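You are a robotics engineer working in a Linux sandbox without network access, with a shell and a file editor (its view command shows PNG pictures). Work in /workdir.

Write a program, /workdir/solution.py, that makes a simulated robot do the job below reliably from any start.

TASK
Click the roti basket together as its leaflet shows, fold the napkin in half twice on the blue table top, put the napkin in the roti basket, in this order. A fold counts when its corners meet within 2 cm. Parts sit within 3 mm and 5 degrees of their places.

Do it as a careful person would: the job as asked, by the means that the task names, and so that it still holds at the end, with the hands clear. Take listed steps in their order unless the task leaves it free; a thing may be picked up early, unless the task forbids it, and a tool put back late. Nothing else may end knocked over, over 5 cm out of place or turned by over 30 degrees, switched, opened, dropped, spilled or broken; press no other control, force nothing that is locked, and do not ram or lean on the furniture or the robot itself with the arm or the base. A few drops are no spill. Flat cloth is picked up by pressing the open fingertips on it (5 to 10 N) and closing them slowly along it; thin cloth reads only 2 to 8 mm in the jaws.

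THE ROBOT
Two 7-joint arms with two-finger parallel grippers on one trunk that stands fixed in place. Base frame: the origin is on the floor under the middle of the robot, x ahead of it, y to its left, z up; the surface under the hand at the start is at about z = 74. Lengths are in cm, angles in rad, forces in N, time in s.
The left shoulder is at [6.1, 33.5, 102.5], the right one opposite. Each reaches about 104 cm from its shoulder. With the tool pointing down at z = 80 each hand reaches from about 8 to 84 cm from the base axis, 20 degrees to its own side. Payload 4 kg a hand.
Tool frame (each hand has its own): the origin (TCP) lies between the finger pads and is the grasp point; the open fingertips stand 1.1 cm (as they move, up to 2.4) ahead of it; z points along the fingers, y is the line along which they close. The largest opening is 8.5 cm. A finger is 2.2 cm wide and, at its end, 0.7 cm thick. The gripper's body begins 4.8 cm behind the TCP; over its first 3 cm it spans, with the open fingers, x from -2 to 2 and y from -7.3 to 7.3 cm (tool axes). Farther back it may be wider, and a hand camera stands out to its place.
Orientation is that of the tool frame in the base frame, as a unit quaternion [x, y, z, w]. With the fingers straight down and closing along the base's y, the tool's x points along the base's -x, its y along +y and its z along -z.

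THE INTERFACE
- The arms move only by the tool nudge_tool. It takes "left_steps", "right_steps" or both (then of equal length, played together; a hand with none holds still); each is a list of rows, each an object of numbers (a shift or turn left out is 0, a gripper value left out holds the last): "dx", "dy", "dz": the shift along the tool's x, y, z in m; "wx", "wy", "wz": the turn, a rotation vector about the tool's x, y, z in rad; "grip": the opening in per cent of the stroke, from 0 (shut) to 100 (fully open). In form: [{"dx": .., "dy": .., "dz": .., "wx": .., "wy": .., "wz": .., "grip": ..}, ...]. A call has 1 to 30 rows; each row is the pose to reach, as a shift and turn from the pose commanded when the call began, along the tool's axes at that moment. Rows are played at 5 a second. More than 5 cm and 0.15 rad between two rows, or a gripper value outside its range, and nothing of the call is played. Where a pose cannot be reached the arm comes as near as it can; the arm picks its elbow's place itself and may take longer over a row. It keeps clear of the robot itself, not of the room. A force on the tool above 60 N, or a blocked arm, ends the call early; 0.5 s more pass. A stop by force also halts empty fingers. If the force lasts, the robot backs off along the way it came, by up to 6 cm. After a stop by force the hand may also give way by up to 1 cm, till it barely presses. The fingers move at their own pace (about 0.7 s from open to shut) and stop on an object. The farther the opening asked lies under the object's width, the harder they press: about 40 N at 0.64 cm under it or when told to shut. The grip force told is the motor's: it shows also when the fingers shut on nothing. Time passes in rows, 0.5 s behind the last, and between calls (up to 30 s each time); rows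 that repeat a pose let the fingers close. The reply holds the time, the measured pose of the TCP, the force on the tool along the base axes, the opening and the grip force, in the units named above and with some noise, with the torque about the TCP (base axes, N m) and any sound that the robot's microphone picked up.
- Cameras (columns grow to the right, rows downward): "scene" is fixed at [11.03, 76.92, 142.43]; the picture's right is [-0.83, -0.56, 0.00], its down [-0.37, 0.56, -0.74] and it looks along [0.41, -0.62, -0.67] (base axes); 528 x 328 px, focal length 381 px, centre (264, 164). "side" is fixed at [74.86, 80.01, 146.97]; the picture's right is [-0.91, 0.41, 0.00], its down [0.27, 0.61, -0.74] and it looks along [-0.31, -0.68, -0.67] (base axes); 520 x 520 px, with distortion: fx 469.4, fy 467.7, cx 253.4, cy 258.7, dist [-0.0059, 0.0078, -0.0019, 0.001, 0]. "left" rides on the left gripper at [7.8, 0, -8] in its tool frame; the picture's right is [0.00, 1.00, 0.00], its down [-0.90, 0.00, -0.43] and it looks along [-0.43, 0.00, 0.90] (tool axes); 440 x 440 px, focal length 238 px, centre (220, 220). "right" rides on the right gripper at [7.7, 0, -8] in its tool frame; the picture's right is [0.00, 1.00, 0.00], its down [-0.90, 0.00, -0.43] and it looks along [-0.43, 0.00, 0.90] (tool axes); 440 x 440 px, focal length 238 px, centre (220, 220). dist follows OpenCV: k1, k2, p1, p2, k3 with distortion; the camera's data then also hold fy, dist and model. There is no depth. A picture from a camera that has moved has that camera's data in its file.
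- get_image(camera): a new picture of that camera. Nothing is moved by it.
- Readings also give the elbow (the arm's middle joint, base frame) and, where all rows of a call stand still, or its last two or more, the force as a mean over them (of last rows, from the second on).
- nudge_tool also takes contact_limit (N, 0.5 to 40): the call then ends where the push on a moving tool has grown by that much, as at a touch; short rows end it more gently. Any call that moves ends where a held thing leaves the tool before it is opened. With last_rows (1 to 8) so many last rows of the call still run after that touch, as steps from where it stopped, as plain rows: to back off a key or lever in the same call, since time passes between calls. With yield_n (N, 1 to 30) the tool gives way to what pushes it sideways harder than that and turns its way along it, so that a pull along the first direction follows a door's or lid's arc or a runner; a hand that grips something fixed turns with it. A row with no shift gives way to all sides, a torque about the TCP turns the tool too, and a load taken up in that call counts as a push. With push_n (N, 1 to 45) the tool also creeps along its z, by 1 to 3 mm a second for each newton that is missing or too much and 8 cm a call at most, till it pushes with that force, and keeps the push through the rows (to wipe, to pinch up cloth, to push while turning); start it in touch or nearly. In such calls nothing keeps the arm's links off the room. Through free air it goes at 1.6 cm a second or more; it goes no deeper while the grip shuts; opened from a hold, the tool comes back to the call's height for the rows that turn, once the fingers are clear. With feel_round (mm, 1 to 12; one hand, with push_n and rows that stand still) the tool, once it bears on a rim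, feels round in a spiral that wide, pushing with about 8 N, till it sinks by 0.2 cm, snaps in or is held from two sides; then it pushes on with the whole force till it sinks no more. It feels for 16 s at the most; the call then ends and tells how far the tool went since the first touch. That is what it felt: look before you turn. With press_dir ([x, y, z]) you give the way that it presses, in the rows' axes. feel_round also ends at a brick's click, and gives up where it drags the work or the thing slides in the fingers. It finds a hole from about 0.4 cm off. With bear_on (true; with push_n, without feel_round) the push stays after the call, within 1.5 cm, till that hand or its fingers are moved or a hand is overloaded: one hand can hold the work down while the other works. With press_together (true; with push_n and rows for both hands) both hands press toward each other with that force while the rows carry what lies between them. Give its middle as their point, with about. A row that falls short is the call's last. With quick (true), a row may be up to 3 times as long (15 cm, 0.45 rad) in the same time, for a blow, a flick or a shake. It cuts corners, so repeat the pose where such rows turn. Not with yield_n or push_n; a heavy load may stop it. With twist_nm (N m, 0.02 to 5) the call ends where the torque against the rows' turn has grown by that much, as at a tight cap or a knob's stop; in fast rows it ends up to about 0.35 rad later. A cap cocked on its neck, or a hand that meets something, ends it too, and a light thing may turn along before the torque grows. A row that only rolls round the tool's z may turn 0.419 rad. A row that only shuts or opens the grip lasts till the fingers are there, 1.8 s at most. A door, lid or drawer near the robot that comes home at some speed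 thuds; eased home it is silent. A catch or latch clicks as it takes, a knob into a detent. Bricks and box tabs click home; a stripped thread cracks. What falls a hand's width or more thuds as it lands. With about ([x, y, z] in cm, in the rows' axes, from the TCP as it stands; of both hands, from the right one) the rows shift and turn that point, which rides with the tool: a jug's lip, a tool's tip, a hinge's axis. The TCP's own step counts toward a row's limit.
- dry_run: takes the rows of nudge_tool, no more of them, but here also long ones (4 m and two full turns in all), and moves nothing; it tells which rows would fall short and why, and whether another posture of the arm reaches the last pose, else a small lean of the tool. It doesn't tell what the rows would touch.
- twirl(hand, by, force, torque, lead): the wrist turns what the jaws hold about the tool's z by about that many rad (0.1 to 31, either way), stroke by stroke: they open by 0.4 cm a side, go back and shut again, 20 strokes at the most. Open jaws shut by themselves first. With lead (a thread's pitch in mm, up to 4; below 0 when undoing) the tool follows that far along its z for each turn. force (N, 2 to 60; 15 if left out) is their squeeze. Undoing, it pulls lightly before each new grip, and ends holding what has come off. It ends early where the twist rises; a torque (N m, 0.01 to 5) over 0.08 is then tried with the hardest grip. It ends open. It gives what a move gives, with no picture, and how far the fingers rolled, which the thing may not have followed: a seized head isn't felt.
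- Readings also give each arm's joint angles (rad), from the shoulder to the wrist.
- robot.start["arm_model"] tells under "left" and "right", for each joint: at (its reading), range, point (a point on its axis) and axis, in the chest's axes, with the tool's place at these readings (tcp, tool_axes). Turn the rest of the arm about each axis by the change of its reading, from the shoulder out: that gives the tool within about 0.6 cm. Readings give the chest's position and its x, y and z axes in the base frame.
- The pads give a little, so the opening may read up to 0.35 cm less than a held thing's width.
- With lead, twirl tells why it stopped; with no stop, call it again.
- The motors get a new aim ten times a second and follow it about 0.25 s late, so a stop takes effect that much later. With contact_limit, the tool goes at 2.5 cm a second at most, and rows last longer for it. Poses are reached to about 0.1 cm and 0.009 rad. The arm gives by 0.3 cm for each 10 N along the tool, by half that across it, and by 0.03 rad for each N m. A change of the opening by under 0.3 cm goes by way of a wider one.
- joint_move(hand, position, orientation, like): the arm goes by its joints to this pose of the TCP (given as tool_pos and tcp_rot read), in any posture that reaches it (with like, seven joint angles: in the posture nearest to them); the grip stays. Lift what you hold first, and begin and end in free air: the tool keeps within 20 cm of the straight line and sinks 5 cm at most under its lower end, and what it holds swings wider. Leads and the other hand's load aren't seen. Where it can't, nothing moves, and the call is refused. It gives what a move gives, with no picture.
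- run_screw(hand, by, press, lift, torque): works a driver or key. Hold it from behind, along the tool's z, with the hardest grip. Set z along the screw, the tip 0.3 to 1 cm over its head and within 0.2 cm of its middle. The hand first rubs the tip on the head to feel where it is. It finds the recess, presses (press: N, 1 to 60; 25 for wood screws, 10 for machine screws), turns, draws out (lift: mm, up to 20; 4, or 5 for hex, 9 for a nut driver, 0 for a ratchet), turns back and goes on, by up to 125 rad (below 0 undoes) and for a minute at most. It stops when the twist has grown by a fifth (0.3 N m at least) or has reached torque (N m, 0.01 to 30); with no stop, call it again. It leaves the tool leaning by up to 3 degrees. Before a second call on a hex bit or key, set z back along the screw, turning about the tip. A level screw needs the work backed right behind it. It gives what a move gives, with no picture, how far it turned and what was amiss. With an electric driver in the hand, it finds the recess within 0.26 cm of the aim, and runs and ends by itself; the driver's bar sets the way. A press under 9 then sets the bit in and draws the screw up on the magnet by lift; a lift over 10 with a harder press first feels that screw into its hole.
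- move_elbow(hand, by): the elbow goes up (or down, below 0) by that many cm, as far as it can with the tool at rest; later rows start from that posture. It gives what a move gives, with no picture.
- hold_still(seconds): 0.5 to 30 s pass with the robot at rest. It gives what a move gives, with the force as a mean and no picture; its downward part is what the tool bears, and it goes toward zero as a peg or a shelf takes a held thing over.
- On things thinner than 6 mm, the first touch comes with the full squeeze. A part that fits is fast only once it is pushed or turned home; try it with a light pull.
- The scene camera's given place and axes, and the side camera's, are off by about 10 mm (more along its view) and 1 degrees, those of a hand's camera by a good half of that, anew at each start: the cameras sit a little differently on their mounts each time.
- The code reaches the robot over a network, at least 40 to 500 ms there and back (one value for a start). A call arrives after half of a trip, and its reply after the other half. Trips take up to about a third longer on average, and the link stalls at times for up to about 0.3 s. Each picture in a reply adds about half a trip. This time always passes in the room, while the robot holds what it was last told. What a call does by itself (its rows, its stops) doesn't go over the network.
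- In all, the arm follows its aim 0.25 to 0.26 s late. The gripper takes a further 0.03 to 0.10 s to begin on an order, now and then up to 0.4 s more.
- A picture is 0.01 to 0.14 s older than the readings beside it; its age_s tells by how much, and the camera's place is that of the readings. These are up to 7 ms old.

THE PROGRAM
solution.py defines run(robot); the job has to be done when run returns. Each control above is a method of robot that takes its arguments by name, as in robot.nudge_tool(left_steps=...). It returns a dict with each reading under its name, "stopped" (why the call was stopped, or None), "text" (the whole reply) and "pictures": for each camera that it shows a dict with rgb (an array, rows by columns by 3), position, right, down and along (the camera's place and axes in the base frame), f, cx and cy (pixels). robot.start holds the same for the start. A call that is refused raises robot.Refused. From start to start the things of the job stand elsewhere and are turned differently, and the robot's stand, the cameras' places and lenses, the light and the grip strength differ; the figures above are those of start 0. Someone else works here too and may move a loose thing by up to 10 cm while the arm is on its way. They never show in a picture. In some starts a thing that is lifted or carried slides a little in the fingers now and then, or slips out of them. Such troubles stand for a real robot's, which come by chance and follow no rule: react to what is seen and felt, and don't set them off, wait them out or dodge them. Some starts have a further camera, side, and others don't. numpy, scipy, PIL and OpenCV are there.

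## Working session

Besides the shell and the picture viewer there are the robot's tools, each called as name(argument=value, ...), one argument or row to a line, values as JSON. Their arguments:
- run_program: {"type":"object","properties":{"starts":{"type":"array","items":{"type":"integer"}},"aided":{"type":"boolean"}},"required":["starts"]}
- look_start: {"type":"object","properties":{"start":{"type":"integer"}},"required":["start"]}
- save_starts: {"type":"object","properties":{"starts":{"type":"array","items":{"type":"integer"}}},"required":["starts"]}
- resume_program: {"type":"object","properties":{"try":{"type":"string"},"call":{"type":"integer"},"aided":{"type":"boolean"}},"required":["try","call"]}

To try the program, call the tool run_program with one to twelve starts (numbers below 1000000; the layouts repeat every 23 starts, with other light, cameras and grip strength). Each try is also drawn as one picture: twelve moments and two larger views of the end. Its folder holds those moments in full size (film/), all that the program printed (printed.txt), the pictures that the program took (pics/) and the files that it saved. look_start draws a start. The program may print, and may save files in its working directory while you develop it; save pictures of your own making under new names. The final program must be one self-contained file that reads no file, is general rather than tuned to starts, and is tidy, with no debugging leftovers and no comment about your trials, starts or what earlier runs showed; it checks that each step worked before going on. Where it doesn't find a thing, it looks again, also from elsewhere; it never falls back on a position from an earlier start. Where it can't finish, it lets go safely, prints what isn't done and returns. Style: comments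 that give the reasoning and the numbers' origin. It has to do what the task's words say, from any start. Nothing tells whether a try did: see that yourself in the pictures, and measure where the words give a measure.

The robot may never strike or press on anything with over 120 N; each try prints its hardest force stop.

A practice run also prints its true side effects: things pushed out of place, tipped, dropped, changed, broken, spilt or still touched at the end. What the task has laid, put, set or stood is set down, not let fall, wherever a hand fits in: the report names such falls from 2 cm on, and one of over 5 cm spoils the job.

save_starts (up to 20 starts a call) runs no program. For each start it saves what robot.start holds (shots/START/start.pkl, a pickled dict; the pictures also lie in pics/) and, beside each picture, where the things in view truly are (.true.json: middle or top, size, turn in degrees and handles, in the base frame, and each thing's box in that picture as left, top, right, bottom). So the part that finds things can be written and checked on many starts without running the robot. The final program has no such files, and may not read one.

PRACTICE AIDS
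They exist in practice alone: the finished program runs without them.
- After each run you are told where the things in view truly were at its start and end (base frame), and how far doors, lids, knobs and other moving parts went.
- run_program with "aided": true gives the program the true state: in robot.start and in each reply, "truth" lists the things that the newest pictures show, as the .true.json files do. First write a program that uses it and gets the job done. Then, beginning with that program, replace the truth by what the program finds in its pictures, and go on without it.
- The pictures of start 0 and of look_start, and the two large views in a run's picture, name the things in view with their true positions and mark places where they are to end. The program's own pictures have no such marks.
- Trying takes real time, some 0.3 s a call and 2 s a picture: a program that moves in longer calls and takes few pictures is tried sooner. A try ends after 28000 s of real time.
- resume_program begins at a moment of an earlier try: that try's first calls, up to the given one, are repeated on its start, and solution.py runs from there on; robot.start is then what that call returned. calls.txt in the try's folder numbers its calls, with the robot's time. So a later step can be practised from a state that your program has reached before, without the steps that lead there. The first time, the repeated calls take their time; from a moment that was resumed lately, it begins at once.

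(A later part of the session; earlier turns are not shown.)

```bash
cd /workdir && cat p4_basket.py
```

```text
# ------------------------------------------------------------------ assembly

# How a part is handled; lengths are measured in pictures and by touch.
# seats: its places in the basket's frame.
# tips: where the fingertips hold it, over its origin.
# width: what the opening then reads; gape: the opening on the way to it.
# entry: how far over its seat it first can touch the basket.
# carry: the height at which it passes over all that is on the table by then.
# pitches, rolls: leans of the tool along and across it that still hold it well.
Part = namedtuple("Part", "shape seats tips width gape entry carry pitches rolls")

# In the leaflet's order. A grid is held by its fin and only laid in; trims
# and handles snap in.
GRIDS = Part(GRID, [flat(x, 0, 90, 1.2) for x in (-5.05, 5.05)],
             0.2, 0.4, 2.4, 4.1, 81.8, (0, -12, 12), (0,))
TRIMS = Part(TRIM, [flat(0, y, 0, 5.0) for y in (-10.13, 10.13)],
             -1.05, 1.2, 2.4, 1.0, 82.0, (0, -10, 10, 20, 30), (0, -10, 10, -20, 20))
HANDLES = Part(HANDLE, [flat(x, 0, 90, 8.1) for x in (-10.9, 10.9)],
               -1.1, 1.0, 2.8, 1.4, 88.5, (0, -15, 15, -25, 25, -35, 35),
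               (0, -15, 15, -25, 25, -35, 35))

# take, hold: the tool in the part's frame as it comes to it and as it holds it.
# goal: the part's pose in the base frame; seat: None for a stop on the table.
Plan = namedtuple("Plan", "cost hand take hold goal seat")
AWKWARD = 2.0   # a plan that costs more is near the end of reach, or near a thing


def grasps(part):
    """The ways to hold a part, as (cost, take, hold)."""
    for side, pitch, roll in itertools.product((0, 180), part.pitches, part.rolls):
        rolled, cost = turn([1, 0, 0], roll), abs(pitch) / 40 + abs(roll) / 40
        if part is HANDLES:
            hold = Pose([0, 0, 0], rolled @ down(side, pitch)).backed(TIP + part.tips)
            yield cost, hold, hold
            continue
        # A leaning finger's corner is lower than the middle of its tip.
        hold = tips_at((part.tips + 1.1 * abs(np.sin(np.radians(pitch)))) * UP, down(side, pitch))
        # Rolled fingers tip a trim over its lower edge as they close.
        foot = flat(0, 0, 0, -part.shape.rest)
        take = foot @ Pose([0, 0, 0], rolled) @ foot.inverse() @ hold
        yield cost, take if roll else hold, hold


class Assembly:
    """Puts the basket together."""

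    def __init__(self, scene):
        self.scene, self.arms = scene, scene.arms

    # Planning

    def effort(self, hand, poses, points=None, skip=()):
        """The cost of having the hand at these poses; `points` on the tool
        have to be clear of the things at the first."""
        strain = max(self.arms.strain(hand, pose) for pose in poses)
        across = poses[0].p[1] * (1 if hand == "right" else -1)
        cost = strain ** 2 + 20 * max(0, strain - 0.85) + max(0, across - 15) / 50
        if points is not None and cost < 6 * AWKWARD:
            cost += 5 * max(0, 0.7 - self.scene.clearance(poses[0].point(points), skip))
        return cost

    def swing(self, hand, hold, start, goal, step=3.5):
        """Tool poses that carry a thing level from start to goal. Of the two
        ways round it takes the one that is easier on the wrist."""
        short, ways = wrap(goal.yaw - start.yaw), []
        for angle in (short, short - np.copysign(360, short)):
            count = int(max(distance(start, goal) / step, abs(angle) / (2 * step))) + 1
            poses = [Pose(start.p + f * (goal.p - start.p), turn(UP, f * angle) @ start.R) @ hold
                     for f in np.arange(1, count + 1) / count]
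            ways.append((self.effort(hand, poses) + abs(angle) / 600, poses))
        return min(ways, key=lambda way: way[0])

    def lift(self, part, pose):
        """The shifts that take a part up from the table. A grid that may have
        the napkin's edge on it is drawn out from under it first."""
        napkin, out = self.scene.loose[NAPKIN][0], np.zeros(3)
        on_table = pose.p[2] < TABLE + GRID.rest + 0.1
        if part.shape is GRID and on_table and overlap(GRID, pose, NAPKIN, napkin, 0.3):
            out[1] = np.copysign(4, pose.p[1] - napkin.p[1])
        return [2 * UP, 2 * UP + out, (part.carry - pose.p[2]) * UP + out]

    def takes(self, part, pose, rolled=True):
        """Plans that end with the part in the hand."""
        body, lifted, plans = gripper(part.gape), self.lift(part, pose)[-1], []
        for hand, (cost, take, hold) in itertools.product(HANDS, grasps(part)):
            if rolled or take is hold:
                tool = pose @ take
                cost += self.effort(hand, [tool, tool.shifted(lifted)], body, (pose, HOLDER))
                plans.append(Plan(cost, hand, take, hold, None, None))
        return sorted(plans, key=lambda plan: plan.cost)

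    def extend(self, part, pose, plans, seat):
        """The best of the plans, led on to a seat."""
        basket, body, options = self.scene.basket, gripper(part.gape), []
        for plan, flip in itertools.product(plans, (0, 180)):
            goal = basket @ seat @ flat(0, 0, flip, 0)
            tool = goal @ plan.hold
            poses = [tool, tool.shifted((part.carry - goal.p[2]) * UP),
                     tool.shifted(self.aside(part, goal, plan.hold))]
            cost = self.effort(plan.hand, poses, body[body[:, 2] < -4], (pose,))
            options.append(plan._replace(cost=plan.cost + cost, goal=goal, seat=seat))
        options.sort(key=lambda plan: plan.cost)
        return min((plan._replace(cost=plan.cost + self.swing(
            plan.hand, plan.hold, pose, plan.goal, 12)[0] / 2) for plan in options[:8]),
            key=lambda plan: plan.cost)

    def stopover(self, part, pose, seats):
        """A plan to a free spot from which the part can be put in directly."""
        scene, shape = self.scene, part.shape
        upright = [hold for cost, _, hold in grasps(part) if cost == 0]
        first = [plan for plan in self.takes(part, pose) if plan.cost < 6 * AWKWARD][:4]
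        spots = []
        for x, y, yaw in itertools.product(range(4, 45, 2), range(-54, 40, 2), range(0, 180, 30)):
            spot = flat(scene.near_edge + x, y, yaw, TABLE + shape.rest)
            corners = spot.point(shape.box)
            if corners[:, 0].min() < scene.near_edge + 2.5 or distance(spot, pose) > 45:
                continue
            # A trim is taken too low to be set on the cloth; a grid is not.
            cloth = overlap(shape, spot, NAPKIN, scene.loose[NAPKIN][0], 1)
            if cloth and part is TRIMS or any(
                    overlap(shape, spot, other, at, 3 if part is TRIMS else 1)
                    for other, at in scene.things() if other is not NAPKIN and at is not pose):
                continue
            reach = min(self.effort("right", [spot @ hold]) for hold in upright)
            spots.append((reach + (cloth > 0) + cloth / 200 + distance(spot, pose) / 60,
                          spot.shifted(0.15 * (cloth > 0) * UP)))
        plans = []
        for cost, spot in sorted(spots, key=lambda s: s[0])[:15]:
            second = self.takes(part, spot, rolled=False)
            cost += min(self.extend(part, spot, second, seat).cost for seat in seats)
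            for plan, flip in itertools.product(first, (0, 180)):
                goal = spot @ flat(0, 0, flip, 0)
                more = self.effort(plan.hand, [goal @ plan.hold], gripper(part.gape), (pose,))
                more += self.swing(plan.hand, plan.hold, pose, goal, 12)[0] / 2
                plans.append(plan._replace(cost=plan.cost + cost + more, goal=goal))
        return min(plans, key=lambda plan: plan.cost, default=None)

    def choose(self, part, seats):
        """The next part and its plan. The one nearest to the basket goes first,
        as it is most in the way, to a seat that leaves the other a good one."""
        poses = sorted(self.scene.loose[part.shape], key=lambda p: distance(p, self.scene.basket))
        table = []
        for pose in poses:
            takes = self.takes(part, pose, rolled=False)
            table.append([self.extend(part, pose, takes, seat) for seat in seats])
        order = min(itertools.permutations(range(len(seats))), key=lambda order: sum(
            min(row[k].cost, np.inf if part is HANDLES else 4 * AWKWARD)
            for row, k in zip(table, order)))
        plan = table[0][order[0]]
        if plan.cost > AWKWARD and part is not HANDLES:
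            stop = self.stopover(part, poses[0], seats)
            if stop and stop.cost + 0.5 < plan.cost:
                plan = stop
        return poses[0], plan

    # Handling

    def approach(self, hand, shape, pose, take, gape):
        """Brings the open fingers round a thing, looking twice on the way.
        Returns its pose, or None if it has been moved and needs a new plan."""
        arms, scene = self.arms, self.scene
        scene.clear_way_for(hand)
        arms.travel(hand, (pose @ take).backed(8), STROKE)
        for find, leeway, backs in ((scene.locate, 3, (4, 2.2)), (scene.refine, 0.6, (1.8,))):
            seen = find(scene.hide_seated(scene.look(hand)), shape, pose)
            if distance(seen, pose) > leeway or abs(wrap(seen.yaw - pose.yaw)) > 5 * leeway:
                return None
            pose = seen
            if not arms.move(hand, *((pose @ take).backed(back) for back in backs),
                             step=1, grip=gape, contact_limit=6):
                break
        else:
            arms.move(hand, pose @ take, step=0.3, contact_limit=3)
        if np.linalg.norm(arms.pose(hand).p - (pose @ take).p) > 0.6:
            raise Mishap(f"the fingers were stopped short of a {shape.name}")
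        return pose

    def close_on(self, hand, shape, width):
        self.arms.grip([hand], 0)
        if abs(self.arms.opening(hand) - width) > 0.22:
            raise Mishap(f"the fingers missed a {shape.name}")

    def pick(self, part, pose, plan):
        """Closes the fingers on the part. Returns its pose in the camera's frame."""
        arms, scene, hand = self.arms, self.scene, plan.hand
        if plan.take is not plan.hold:
            # The lower of two rolled fingers meets the table first, and it
            # rises as they close.
            arms.grip([hand], part.width + 0.5)
            arms.move(hand, pose @ plan.take, step=0.2, contact_limit=2)
        if arms.reply["stopped"]:
            arms.go(hand, arms.pose(hand).shifted(0.1 * UP))
        self.close_on(hand, part.shape, part.width)
        scene.loose[part.shape].pop(0)
        view = scene.look(hand)
        seen = view.tool @ plan.hold.inverse()
        if plan.take is plan.hold:
            tilt = 2.0 if part is HANDLES else 0.1   # it has play in its holder
            seen = fit(view, part.shape, pose, [0.3, 0.3, 0.03, tilt, 0.1, 3])[0]
        return view.camera.inverse() @ seen

    def carry(self, part, plan, start, goal):
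        """Lifts the held part and takes it over the things to above the goal."""
        arms, hand = self.arms, plan.hand
        *first, last = self.lift(part, start)
        tool = arms.pose(hand)
        arms.go(hand, *map(tool.shifted, first), step=0.5)
        # It turns only where it has room in front of the leaflet.
        x, y, z = start.p + last
        start = flat(min(x, self.scene.near_edge + 33), y, start.yaw, z)
        way = self.swing(hand, plan.hold, start, Pose(at_height(goal.p, z), goal.R))[1]
        arms.go(hand, tool.shifted(last), start @ plan.hold, *way, step=3.5)

    def set_down(self, part, plan):
        """From above the plan's goal on the table."""
        arms, hand, tool = self.arms, plan.hand, plan.goal @ plan.hold
        arms.go(hand, tool.shifted(1.8 * UP), step=2)
        arms.move(hand, tool.shifted(0.05 * UP), step=0.2, contact_limit=2)
        self.scene.loose[part.shape].append(plan.goal)
        self.let_go(hand, part.gape)

    def let_go(self, hand, gape):
        self.arms.grip([hand], gape)
        self.arms.go(hand, self.arms.pose(hand).backed(4.5), step=1.5)

    def aside(self, part, goal, hold):
        """From a seat to where the camera sees the held part against the plain
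        table, 3 cm outside the wall. A grid's holes show against anything; it
        comes down nearer to the middle, where only its ends are near a wall."""
        rise = (part.entry + 0.7) * UP
        out = unit(at_height(goal.p - self.scene.basket.p, 0))
        if part is GRIDS:
            return rise - 0.5 * out
        camera = (goal @ hold).point(CAMERA) + rise
        sights = goal.p + rise - camera - np.outer((0, part.shape.rest), UP)
        behind = camera + sights * (TABLE - camera[2]) / sights[:, 2:]
        return rise + out * np.clip(3 - min((behind - goal.p) @ out), 0, 8)

    def measure_held(self, view, part, guesses, margin):
        """The part's pose in the camera's frame. It may have slid along the pads,
        but that is believed only if the support is then better by `margin`."""
        axes, fits = view.tool.R, []
        roll = 2.0 if part is HANDLES else 0.3   # a round bar rolls in the pads
        for held in guesses:
            pose, support = fit(view, part.shape, view.camera @ held,
                                [0.05, 0.03, 0.05, roll, 0.5, 0.3], axes, (4, 2))
            fits.append((support + margin, pose))
        for x, z in ((0, 0), (-0.7, 0), (0.7, 0), (0, -0.6), (0, 0.6)):
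            start = (view.camera @ guesses[-1]).shifted(axes @ [x, 0, z])
            fits.append(fit(view, part.shape, start, [0.5, 0.03, 0.5, 2 * roll, 5, 0.5], axes)[::-1])
        return view.camera.inverse() @ max(fits, key=lambda f: f[0])[1]

    def aim(self, view, part, held, seat, find):
        """The tool's pose that seats the held part. Part and basket are taken
        in the same picture, so errors of the arm and the camera drop out."""
        scene, pose = self.scene, view.camera @ held
        scene.hide_seated(view).hide(part.shape.bodies, pose)
        goal = aligned(find(view, BASKET, scene.basket) @ seat, pose)
        return goal @ pose.inverse() @ view.tool

    def insert(self, part, plan, held):
        """From above the seat; measures anew after each try that is blocked."""
        arms, scene, hand = self.arms, self.scene, plan.hand
        guesses = [held]
        for attempt in range(8):
            goal = aligned(scene.basket @ plan.seat, plan.goal)
            aside = self.aside(part, goal, plan.hold)
            arms.go(hand, (goal @ plan.hold).shifted(aside), step=2)
            view = scene.look(hand)
            held = self.measure_held(view, part, guesses, 0.04 if attempt % 2 else 0.15)
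            guesses = [guesses[0], held]
            try:
                tool = self.aim(view, part, held, plan.seat, scene.refine)
                over = aside if part is GRIDS else (part.entry + 0.6) * UP
                arms.go(hand, tool.shifted(over), step=2)
                # A trim or handle now hides the wall that it is to go on.
                find = scene.refine if part is GRIDS else scene.confirm
                tool = self.aim(scene.look(hand), part, held, plan.seat, find)
            except Mishap:
                if arms.reply["stopped"]:
                    raise
                arms.go(hand, view.tool.shifted(3 * UP), view.tool.shifted(3 * UP).backed(15))
                self.aim(scene.look(hand), part, held, plan.seat, scene.locate)
                continue
            out = unit(at_height(goal.p - scene.basket.p, 0))
            if self.seat(hand, part, tool, over, out, attempt):
                scene.seated.append((part.shape, plan.seat))
                return self.let_go(hand, part.gape)
            back = at_height(over, 0.3)
            arms.go(hand, arms.pose(hand).shifted(back), tool.shifted(over), step=0.4)
        raise Trouble(f"a {part.shape.name} does not go into its place")

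    def seat(self, hand, part, tool, over, out, attempt):
        """Lowers the part by touch. Returns whether it is home."""
        arms = self.arms

        def lower(*shifts, limit=3):
            if not arms.move(hand, *map(tool.shifted, shifts), step=0.17, contact_limit=limit):
                if "left the tool" in (arms.reply["stopped"] or ""):
                    arms.fail(hand)
            return arms.pose(hand).p[2] - tool.p[2]

        if part is GRIDS:
            # Between the wall and the rib in the middle it has only 0.3 cm of
            # play, so it is laid against the wall first; the basket may slide.
            if lower(over - 0.2 * UP, at_height(over, 1.0)) > 1.3:
                return False
            arms.go(hand, tool.shifted(0.8 * UP + 0.45 * out), step=0.25)
            return lower(0.7 * UP + 0.35 * out, -0.1 * UP + 0.35 * out) < 0.2
        short = lower(over - 0.2 * UP, -0.1 * UP)
        for force in (8, 14):
            if arms.heard("snap") or short > 0.4:
                break
            arms.nudge(**{hand + "_steps": [{}] * 8}, push_n=force,
                       press_dir=(-UP @ tool.R).tolist())
        return arms.heard("snap")

    def install(self, part):
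        """Brings both parts of a kind to their seats."""
        scene = self.scene
        for _ in range(12):
            taken = [seat for _, seat in scene.seated]
            seats = [seat for seat in part.seats if seat not in taken]
            if not seats:
                return
            pose, plan = self.choose(part, seats)
            if plan.cost > 2.5 * AWKWARD and overlap(part.shape, pose, BASKET, scene.basket, 4):
                self.move_basket(self.spot_with_room())
                continue
            if plan.cost > 6 * AWKWARD:
                raise Trouble(f"a {part.shape.name} is out of reach")
            try:
                pose = self.approach(plan.hand, part.shape, pose, plan.take, part.gape)
                if pose is None:
                    continue
                held = self.pick(part, pose, plan)
                if plan.seat:
                    aside = self.aside(part, plan.goal, plan.hold)
                    self.carry(part, plan, pose, plan.goal.shifted(aside))
                    self.insert(part, plan, held)
                else:
                    self.carry(part, plan, pose, plan.goal)
                    self.set_down(part, plan)
            except Mishap as mishap:
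                print(f"{mishap}; looking again")
                self.let_go(plan.hand, part.gape)
                scene.survey({BASKET: 1, part.shape: len(seats)})
        raise Trouble(f"the {part.shape.name}s could not be put in")

    def spot_with_room(self):
        """A place near the basket's that leaves room for fingers all round it."""
        scene = self.scene

        def crowding(spot):
            x, y, _ = spot.point(BASKET.box).min(0)
            cost = 50 * (max(0, scene.near_edge + 1 - x) + max(0, scene.right_end + 4 - y))
            for shape, pose in scene.things():
                if pose in scene.loose[shape] and shape is not BASKET:
                    cost += 20 * overlap(shape, pose, BASKET, spot, 1)
                    cost += overlap(shape, pose, BASKET, spot, 5) * (shape is not NAPKIN)
            return cost + distance(spot, scene.basket)

        return min((scene.basket.shifted(cm * heading(way))
                    for cm in (4, 7) for way in range(0, 360, 30)), key=crowding)

    def move_basket(self, goal):
        """The right hand takes the basket by the middle of a wall with sockets,
        0.5 cm over the grids, and carries it just clear of the table."""
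        arms, scene, hand = self.arms, self.scene, "right"
        for _ in range(5):
            options = []
            for wall, side, lean, flip in itertools.product(
                    (-10.1, 10.1), (90, -90), (0, 12, -12), (0, 180)):
                hold = tips_at([wall, 0, 1.7 + abs(lean) / 50], down(side, lean))
                end = goal @ flat(0, 0, flip, 0)
                cost = self.effort(hand, [scene.basket @ hold], gripper(3.2), (BASKET, GRID, TRIM))
                cost += self.swing(hand, hold, scene.basket, end, 12)[0] + abs(lean) / 20
                options.append((cost + (flip > 0) * 9 * (goal.R == scene.basket.R).all(), hold, end))
            _, hold, end = min(options, key=lambda option: option[0])
            try:
                start = self.approach(hand, BASKET, scene.basket, hold, 3.2)
                if start is None:
                    continue
                self.close_on(hand, BASKET, 0.3)
                # It turns 3 cm farther from the napkin, which its corners would sweep.
                berth = 3 * (abs(wrap(end.yaw - start.yaw)) > 15)
                wide = end.shifted([0, -berth, 1.4])
                away = start.shifted([0, min(0, wide.p[1] - start.p[1]) * (berth > 0), 1.4])
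                arms.go(hand, start.shifted(1.4 * UP) @ hold, step=0.4)
                arms.go(hand, away @ hold, *self.swing(hand, hold, away, wide, 2)[1],
                        end.shifted(1.4 * UP) @ hold, step=2)
                arms.move(hand, end @ hold, step=0.3, contact_limit=6)
                scene.loose[BASKET] = [end]
                self.let_go(hand, 3.2)
                arms.go(hand, (end @ hold).backed(9), grip=STROKE)
                if distance(scene.locate(scene.hide_seated(scene.look(hand)), BASKET, end), end) < 2:
                    return
            except Mishap as mishap:
                print(f"{mishap}; looking again")
                self.let_go(hand, 3.2)
                scene.survey({BASKET: 1})
        raise Trouble("the basket could not be moved")
```

```bash
cd /workdir && cat p5_cloth.py p6_main.py dev2.py m1.py
```

```text
# --------------------------------------------------------------------- cloth

# The napkin is folded square to the robot: first toward it, then to its left.
NEAR, LEFT = heading(180), heading(90)
INSET = 3.0     # the hands pinch this far inside the napkin's edges
BITE = 4.2      # cloth between the fingertips; under 3.8 cm it may not buckle


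def polyline(knots, steps):
    """Points along straight lines through the knots, the first left out, with
    no number changing by more than its step."""
    knots = np.array(knots, float)
    return np.vstack([np.linspace(a, b, 2 + int(max(abs(b - a) / steps)))[1:]
                      for a, b in zip(knots, knots[1:])])


def cloth_points(view, middle, half, z):
    """The piece of cloth in the square about `middle`, as points on level z."""
    points = lattice(at_height(middle, z), half, 0.1)
    seen = view.sample(view.colour["tan"] + view.colour["pale"], points) > 0.5
    seen = cv2.morphologyEx(seen.astype(np.uint8), cv2.MORPH_OPEN, np.ones((3, 3)))
    # A plain pale thing next to the cloth has no orange checks near it.
    checks = (view.sample(view.colour["tan"], points) > 0.5).astype(np.uint8)
    near_checks = cv2.dilate(cv2.erode(checks, np.ones((3, 3))), np.ones((41, 41)))
    points = points[largest_patch(seen & near_checks > 0)]
    if len(points) < 8000:
        raise Mishap("the napkin is not where it was")
    return points


def outermost(points, way):
    return points[np.argmax(points @ way)]


class Folding:
    """Folds the napkin and puts it in the basket. Limp cloth slips off when it
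    is held by its edges, so it is always held by a crease."""

    def __init__(self, scene):
        self.scene, self.arms = scene, scene.arms

    def pinch(self, tools, width, force, drift=(0, 0, 0)):
        """Sets the open fingertips on the cloth and closes them slowly along it.
        The tool shifts by `drift`, in its axes, for each cm that they close."""
        arms = self.arms
        for height, step in ((5, ROW_SHIFT), (0.8, 1.5)):
            goals = {hand: tool.shifted(height * UP) for hand, tool in tools.items()}
            if not arms.move_both(goals, step, grip=width):
                arms.fail(" or the ".join(tools))
        arms.nudge(**{hand + "_steps": [{}] * 8 for hand in tools}, push_n=force)
        widths = np.r_[width, width, np.linspace(width, 0, int(width / 0.34)), 0, 0, 0]
        # The fingers follow their orders about one row late.
        rows = [arms.row(flat(0, 0, 0, 0), flat(0, 0, 0, 0).shifted((width - was) * np.array(drift)), now)
                for was, now in zip(widths, widths[1:])]
        arms.nudge(**{hand + "_steps": rows for hand in tools}, push_n=force)
        self.check_hold(tools)

    def check_hold(self, hands):
        """A crease reads 0.15 cm or more in the fingers."""
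        if any(self.arms.opening(hand) < 0.1 for hand in hands):
            raise Mishap("the fingers have no hold of the napkin")

    def carry(self, paths):
        if not self.arms.play(paths):
            self.arms.fail(" or the ".join(paths))
        self.check_hold(paths)

    def middle_line(self):
        """The middles of the flat napkin's left and right edges."""
        scene = self.scene
        square = scene.loose[NAPKIN][0]
        view = scene.look_down("right", square.p, 36)
        square = search(view, NAPKIN, square.p, 11)[0][1]
        points = cloth_points(view, square.p, 18, square.p[2])
        scene.loose[NAPKIN] = [square]
        yaw = wrap(square.yaw, 90)
        corners = [outermost(points, heading(yaw + way)) for way in (45, 135, 225, 315)]
        sides = np.linalg.norm(corners - np.roll(corners, 1, 0), axis=1)
        if abs(sides - 2 * NAPKIN.half[0]).max() > 2.5:
            raise Trouble("the napkin does not lie flat")
        return np.mean(corners[:2], 0), np.mean(corners[2:], 0)

    def fold_once(self, crease):
        """Both hands pinch the middle line and lift it till the halves hang side
        by side, then draw them down flat, with the crease's middle at `crease`.
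        The right hand keeps its hold; returns how far from the middle that is."""
        arms = self.arms
        left, right = self.middle_line()
        middle, across = (left + right) / 2, unit(left - right)
        half = np.linalg.norm(left - right) / 2 - INSET

        def tools(point, yaw, half):
            return {hand: tips_at(point + half * heading(yaw + side), down(yaw + side))
                    for hand, side in zip(HANDS, (0, 180))}

        for hand in HANDS[::-1]:
            arms.travel(hand, tools(middle + 9 * UP, azimuth(across), half)[hand], BITE)
        self.pinch(tools(middle, azimuth(across), half), BITE, 7)
        # Half the napkin hangs 13 cm from the fingers; 21 cm lays it out straight.
        hanging = at_height(crease - 21 * NEAR, middle[2] + 17)
        risen = at_height(middle + 0.77 * (hanging - middle), hanging[2])
        knots = [(*middle, azimuth(across)), (*risen, 90), (*hanging, 90)]
        for way in (polyline(knots, (1.2, 1.2, 1.2, 3)),
                    polyline([knots[-1], (*crease[:2], middle[2] + 0.6, 90)], 0.85)):
            poses = [tools(knot[:3], knot[3], half - 0.1) for knot in way]
            self.carry({hand: [pose[hand] for pose in poses] for hand in HANDS})
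        tool = arms.pose("left")
        arms.play({"left": [tool] * 3}, grip=2.1)
        arms.go("left", tool.shifted(3 * NEAR + 2.5 * UP), step=0.7)
        arms.go("left", tool.shifted(3 * NEAR + 10 * UP), step=2)
        self.scene.park("left")
        return half

    def fold_again(self, crease, half):
        """The right hand takes its end of the crease in a half circle to the
        other end, round the far side. The half that it leads rolls over in a
        cone, so both layers stay held."""
        arms, hand = self.arms, "right"

        def on_circle(angle, z):
            # The crease rises from the table by about 1.6 cm with no more length.
            radius = np.sqrt(half ** 2 - max(0, z - 1.6) ** 2)
            return tips_at(crease + radius * heading(angle - 90) + z * UP, down(angle - 90))

        knots = [(0, 0.7), (15, 4), (45, 6), (135, 6), (164, 4), (179, 1.6)]
        self.carry({hand: [on_circle(*knot) for knot in polyline(knots, (6, 1.5))]})
        end = on_circle(*knots[-1])

        def beside(near, z):
            return end.shifted(near * NEAR + (z - 1.6) * UP)

        arms.play({hand: [end] * 2}, grip=1.5)
        arms.go(hand, beside(0.5, 3), beside(1, 6), step=0.8)
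        # The pinched ridge stands up and holds the top layer back. Shut fingers
        # press it over and draw it a little toward the robot.
        arms.go(hand, beside(-1, 5), grip=0)
        arms.go(hand, beside(-0.5, 2.5), beside(1.3, 1.0), step=0.6)
        arms.nudge(right_steps=[{}] * 8, push_n=3)
        arms.move(hand, arms.pose(hand).shifted(1.2 * NEAR), step=0.21, push_n=2)
        arms.go(hand, arms.pose(hand).shifted(6 * UP), step=1.5)

    def fold(self, crease):
        self.fold_again(crease, self.fold_once(crease))
        self.scene.loose[NAPKIN] = [flat(*(crease + 7 * (LEFT - NEAR))[:2], 0)]

    def scoop(self, corner, inward):
        """Takes all layers by the closed corner. One finger pins them, while the
        other one, which is lower, comes in along the table from 1 cm outside."""
        lean = 10
        axes = down(azimuth(inward) - 90, lean, azimuth(inward))
        sine, cosine = np.sin(np.radians(lean)), np.cos(np.radians(lean))
        width, across = (BITE + 1) / cosine, cosine * inward + sine * UP
        tips = at_height(corner - inward, TABLE + 0.7 * sine) + width / 2 * across
        drift = (0, (cosine ** 2 - 0.5) * (across @ axes[:, 1]), 0.1)
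        tool = Pose(tips, axes).backed(tip_ahead(width))
        self.arms.travel("right", tool.shifted(7 * UP), width)
        self.pinch({"right": tool.shifted(0.4 * UP)}, width, 6, drift)
        return lean

    def put_in(self):
        """Draws the napkin by its closed corner over the rim. The layers would
        fan out if it hung free or went round a bend, so it trails straight
        behind the hand, 30 degrees askew to fit in the basket."""
        arms, scene, hand = self.arms, self.scene, "right"
        scene.locate(scene.hide_seated(scene.look_down(hand, scene.basket.p, 30)), BASKET, scene.basket)
        middle, inward = scene.loose[NAPKIN][0].p, unit(LEFT - NEAR)
        points = cloth_points(scene.look_down(hand, middle, 28), middle, 14, TABLE + 0.4)
        lean = self.scoop(outermost(points, -inward), inward)
        start = at_height(arms.pose(hand).point([0, 0, TIP]), TABLE)
        first, last = azimuth(inward), 120 + wrap(scene.basket.yaw, 180)

        def tool(point, z, trail=last, lean=0):
            return tips_at(point + z * UP, down(trail - 90, lean, trail))

        def before(cm):
            return at_height(scene.basket.p, TABLE) + cm * heading(last)

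        # 9.5 cm up, the cloth clears the trim and its end still drags.
        self.carry({hand: arms.route(hand, [
            tool(start - inward, 2.5, first, lean),
            tool((start + before(17)) / 2, 7.5, (first + 2 * last) / 3, lean / 2),
            tool(before(17), 9), tool(before(12), 9.5)], 1.2)})
        end = tool(before(-8), 3.7)
        self.carry({hand: arms.route(hand, [tool(before(3), 9.5), tool(before(-4.5), 6), end], 1.1)})
        arms.play({hand: [end] * 2}, grip=2.5)
        arms.go(hand, end.backed(3), tool(before(-3), 16), step=1)
        points = cloth_points(scene.look_down(hand, scene.basket.p, 30), scene.basket.p, 22, TABLE + 3)
        if abs(scene.basket.local(points)[:, :2]).max() > 11.5:
            raise Trouble("the napkin hangs over the basket's rim")


# ----------------------------------------------------------------------- job

def places(scene):
    """Where the middle of the napkin's first crease is to lie: near the table's
    edge and clear of the holder. And the basket's place: beside the flat
    napkin, in line with the way that the folded one is drawn."""
    napkin = scene.loose[NAPKIN][0]
    x = max(39, scene.near_edge + 6.5)
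    y = min(8 - 0.8 * (x - 39), scene.loose[HOLDER][0].p[1] - 19)
    basket_y = min(y - 34, napkin.point(NAPKIN.box)[:, 1].min() - 13.5)
    return np.array([x, y, TABLE]), flat(x + 0.34 * (y - basket_y), basket_y, -7)


def withdraw(scene):
    """Sets down whatever the hands hold, and takes them clear."""
    arms = scene.arms
    for hand in HANDS:
        try:
            if 0.1 < arms.opening(hand) < 1.4:
                tool = arms.pose(hand)
                arms.move(hand, Pose(at_height(tool.p, TABLE + TIP), tool.R), step=0.4, contact_limit=2)
                arms.grip([hand], 2.5)
                arms.move(hand, arms.pose(hand).backed(5), step=1.5)
            if scene.right_end is not None:
                scene.park(hand)
        except (Trouble, arms.robot.Refused) as trouble:
            print(trouble)


def run(robot):
    scene = Scene(Arms(robot))
    assembly, folding = Assembly(scene), Folding(scene)
    steps = [("finding the things", scene.first_look),
             ("the grids", lambda: assembly.install(GRIDS)),
             ("the trims", lambda: assembly.install(TRIMS)),
             ("setting the basket ready", lambda: assembly.move_basket(places(scene)[1])),
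             ("the handles", lambda: assembly.install(HANDLES)),
             ("folding the napkin", lambda: folding.fold(places(scene)[0])),
             ("putting the napkin in the basket", folding.put_in)]
    try:
        while steps:
            steps[0][1]()
            steps.pop(0)
    except (Trouble, robot.Refused) as trouble:
        print(f"Stopped, as {trouble}. Not done: {', '.join(name for name, _ in steps)}.")
    withdraw(scene)


# ---- dev hooks
import os,sys,pickle,traceback,time
np.set_printoptions(precision=2,suppress=True,linewidth=200)
class D: n=0; truth=[]; rec=None; out=sys.stdout; all={}
NAME={'basket':'roti basket','grid':'steam grid','trim':'rim trim','handle':'basket handle'}
def tpose(t):
    n=t['name']; x,y,z=t['centre']
    dy,dz={'steam grid':(90,-0.05),'rim trim':(0,0.65),'basket handle':(90,2.05),'roti basket':(0,-2.25)}[n]
    return flat(x,y,t['yaw']+dy,z+dz)
def terr(shape,P):
    T=[t for t in D.truth if t['name']==NAME.get(shape.name) and 'centre' in t]
    if not T: return 'no truth'
    t=min(T,key=lambda t:np.linalg.norm(tpose(t).p-P.p)); e=tpose(t).inverse()@P
    return f"err {e.p} {wrap(e.yaw,180):.1f} tilt {np.degrees(np.arccos(min(1,P.R[2,2]))):.1f}/{t['tilt']}"
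def nums(P): return np.r_[P.p,np.degrees(Rotation.from_matrix(P.R).as_rotvec())]
def pp(P): return None if P is None else (P.p,P.R)
def save(**k):
    D.rec.update(k); pickle.dump(D.rec,open(D.rec['file'],'wb'))
def hook(cls,name):
    def deco(f):
        old=getattr(cls,name); setattr(cls,name,lambda s,*a,**k:f(old,s,*a,**k))
    return deco
@hook(Scene,'look')
def _(old,s,hand,tag=None):
    r=s.arms.robot.get_image(camera=hand); p=r['pictures'][hand]; D.n+=1; D.truth=r.get('truth') or []
    f=sys._getframe(2); f=f.f_back if f.f_code.co_name.startswith('<') else f
    tag=f"{D.n:03d}_{tag or f.f_code.co_name}_{hand[0]}"; cv2.imwrite(tag+'.png',p['rgb'][...,::-1])
    D.rec=dict(file=tag+'.pkl',cam=hand,pic=p,truth=D.truth,mount=pp(s.mount[hand]),last={k:v for k,v in s.arms.reply.items() if k not in('pictures','truth')},
        loose={sh.name:[pp(x) for x in v] for sh,v in s.loose.items()},seated=[(sh.name,pp(x)) for sh,x in s.seated],bounds=(s.near_edge,s.right_end)); save()
    for t in D.truth:
        if 'centre' in t and 'tilt' in t and t['name'].startswith(('roti basket l',)): D.all['leaf']=t
    return View(p,s.mount[hand],s.arms.pose(hand),s.arms.opening(hand))
@hook(Arms,'nudge')
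def _(old,s,**k):
    old(s,**k); r=s.reply; notes=[l[:140] for l in r['text'].split('\n') if 'reach' in l or 'heard' in l]
    if r['stopped'] or notes:
        h=[h for h in HANDS if h+'_steps' in k][0]
        print('    !',h[0],r['t'],np.array(r[h+'_tool_pos']),'F',r[h+'_wrist_force'],(r['stopped'] or '').replace('the force on the tool changed','')[:90],notes)
_fit=fit
def fit(view,shape,pose,freedom,axes=None,reaches=(8,4,2)):
    P,sup=_fit(view,shape,pose,freedom,axes,reaches); who=sys._getframe(1).f_code.co_name
    if who in('refine','pick','confirm'):
        print(f"   {D.n:03d} {who} {shape.name} sup {sup:.2f} moved {np.linalg.norm(P.p-pose.p):.2f}",terr(shape,P)); save(**{'fit_'+shape.name:(pp(pose),pp(P),sup)})
    if who=='measure_held': D.sups.append(round(float(sup),2))
    return P,sup
@hook(Scene,'sightings')
def _(old,s,view,shape,middle,half):
    f=old(s,view,shape,middle,half)
    if half>12: print(f"   {D.n:03d} sight {shape.name}",[(round(float(a),2),p.p[:2].round(1).tolist(),round(float(p.yaw))) for a,p in f])
    return f
@hook(Scene,'calibrate')
def _(old,s,hand): old(s,hand); print('mount',hand,nums(s.mount[hand]),s.arms.reply['t'])
@hook(Assembly,'choose')
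def _(old,s,part,seats):
    pose,p=old(s,part,seats); z=(pose@p.take).R[:,2]
    print(f"== {part.shape.name:6s} {p.hand:5s} t {s.arms.reply['t']:.0f} cost {p.cost:5.2f} at {pose.p[:2].round(1)} {pose.yaw:4.0f} lean x{np.degrees(np.arcsin(z[0])):3.0f} y{np.degrees(np.arcsin(z[1])):3.0f} cam {(pose@p.take).yaw:4.0f}->{(p.goal@p.hold).yaw:4.0f} to {p.goal.p.round(1)} {p.goal.yaw:4.0f} {'' if p.seat else 'STOP'}"); return pose,p
@hook(Assembly,'pick')
def _(old,s,part,pose,plan):
    try: return old(s,part,pose,plan)
    finally: print('   grip',s.arms.opening(plan.hand),s.arms.reply[plan.hand+'_grasp_force'])
@hook(Assembly,'measure_held')
def _(old,s,view,part,guesses,margin):
    D.sups=[]; h=old(s,view,part,guesses,margin)
    print(f"   {D.n:03d} held",D.sups,'change',nums(guesses[-1].inverse()@h),terr(part.shape,view.camera@h)); save(held=(part.shape.name,pp(guesses[-1]),pp(h))); return h
def seat_err(s,hand,part,tool):
    s.scene.look(hand,'in'); B=[t for t in D.truth if t['name']=='roti basket' and 'centre' in t]; T=[t for t in D.truth if t['name']==NAME[part.shape.name]]
    if B and T:
        t=min(T,key=lambda t:np.linalg.norm(tpose(t).p-tool.p)); e=min(((tpose(B[0])@seat).inverse()@tpose(t) for seat in part.seats),key=lambda e:np.linalg.norm(e.p)); return f"true {e.p} {wrap(e.yaw,180):.0f} tilt {t['tilt']}"
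    return ''
@hook(Assembly,'seat')
def _(old,s,hand,part,tool,over,out,attempt):
    a=s.arms; ok=(globals().get('SEAT') or (lambda o,*x:o(*x)))(old,s,hand,part,tool,over,out,attempt); F=a.reply[hand+'_wrist_force']
    print(f"RES {part.shape.name} #{attempt} {'OK' if ok else 'NO'} short {a.pose(hand).p[2]-tool.p[2]:.2f} F {F}",seat_err(s,hand,part,tool)); return ok
def nap(s,tag,cam='scene'):
    r=s.arms.robot.get_image(camera=cam); D.n+=1; cv2.imwrite(f"{D.n:03d}_{tag}.png",r['pictures'][cam]['rgb'][...,::-1])
    t=[t for t in r.get('truth') or [] if t['name']=='napkin']
    if t:
        c=np.array(t[0]['own_corners']); print('NAP',tag,r['t'],c.tolist(),'top',t[0].get('top_z'),'d',np.array([np.linalg.norm(c[i]-c[j]) for i,j in((0,3),(1,2),(0,1),(2,3),(0,2),(1,3))]),'op',[s.arms.opening(h) for h in HANDS]); return c
@hook(Folding,'middle_line')
def _(old,s):
    l,r=old(s); c=np.array([t for t in D.truth if t['name']=='napkin'][0]['own_corners']) if D.truth else None
    print('== napkin',l,r,'' if c is None else f"err {l-(c[0]+c[3])/2} {r-(c[1]+c[2])/2}"); return l,r
@hook(Folding,'pinch')
def _(old,s,tools,*a):
    try: old(s,tools,*a)
    finally: nap(s,'pinch')
@hook(Folding,'fold_once')
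def _(old,s,*a): r=old(s,*a); nap(s,'fold1'); return r
@hook(Folding,'fold_again')
def _(old,s,*a): old(s,*a); nap(s,'fold2')
@hook(Folding,'carry')
def _(old,s,paths):
    try: old(s,paths)
    finally: nap(s,'carry')
def start_log():
    sys.stdout=open('log.txt','w',buffering=1); D.start=int(os.getcwd().split('start')[-1].split('_')[0])
D.k=0
def SEAT(old,s,hand,part,tool,over,out,attempt):
    if part is GRIDS: return old(s,hand,part,tool,over,out,attempt)
    a=s.arms; rng=np.random.default_rng(D.start*100+D.n)
    if attempt==0: D.k+=1
    v=(D.start+D.k)%3; off=np.zeros(3)
    if attempt==0: off=0.25*heading(rng.uniform(0,360)) if part is HANDLES else 0.2*out*rng.choice([-1,1])
    T=tool.shifted(off); sh=lambda:a.pose(hand).p[2]-tool.p[2]; pd=(-UP@tool.R).tolist()
    a.move(hand,T.shifted(over-0.2*UP),T.shifted(-0.1*UP),step=0.17,contact_limit=3); s0=sh(); snap=a.heard('snap')
    print(f"EXP {part.shape.name} v{v} off {off.round(2)} touch {s0:.2f} snap {snap}",seat_err(s,hand,part,tool) if not snap and s0>0.4 else '')
    if snap: return True
    if s0>0.4:
        if v==0: a.move(hand,T.shifted(-0.1*UP),step=0.12,contact_limit=8)
        if v==1: a.nudge(**{hand+'_steps':[{}]*6},push_n=6,yield_n=1,press_dir=pd)
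        if v==2: a.nudge(**{hand+'_steps':[{}]*4},push_n=10,feel_round=3,press_dir=pd)
        print(f"EXP   -> {sh():.2f} lateral {(a.pose(hand).p-T.p)[:2]} turn {nums(T.inverse()@a.pose(hand))[3:]} snap {a.heard('snap')} F {a.reply[hand+'_wrist_force']}",a.reply['stopped'],[l for l in a.reply['text'].split('\n') if 'felt' in l or 'feel' in l or 'sank' in l])
        if 'left the tool' in (a.reply['stopped'] or ''): a.fail(hand)
    for force in (8,14):
        if a.heard('snap') or not -0.4<sh()<0.4: break
        a.nudge(**{hand+'_steps':[{}]*5},push_n=force,press_dir=pd)
    return a.heard('snap')
def run(robot):
    start_log(); scene=Scene(Arms(robot)); A,F=Assembly(scene),Folding(scene)
    for st in (scene.first_look,lambda:A.install(GRIDS),lambda:A.install(TRIMS),lambda:A.move_basket(places(scene)[1]),lambda:A.install(HANDLES),lambda:(F.fold(places(scene)[0]),F.put_in())):
        try: st()
        except Exception as e:
            traceback.print_exc(file=sys.stdout); print('FAIL',e)
            try: withdraw(scene)
            except Exception: traceback.print_exc(file=sys.stdout)
    withdraw(scene); nap(F,'end'); print('DONE',scene.arms.reply['t'])
```

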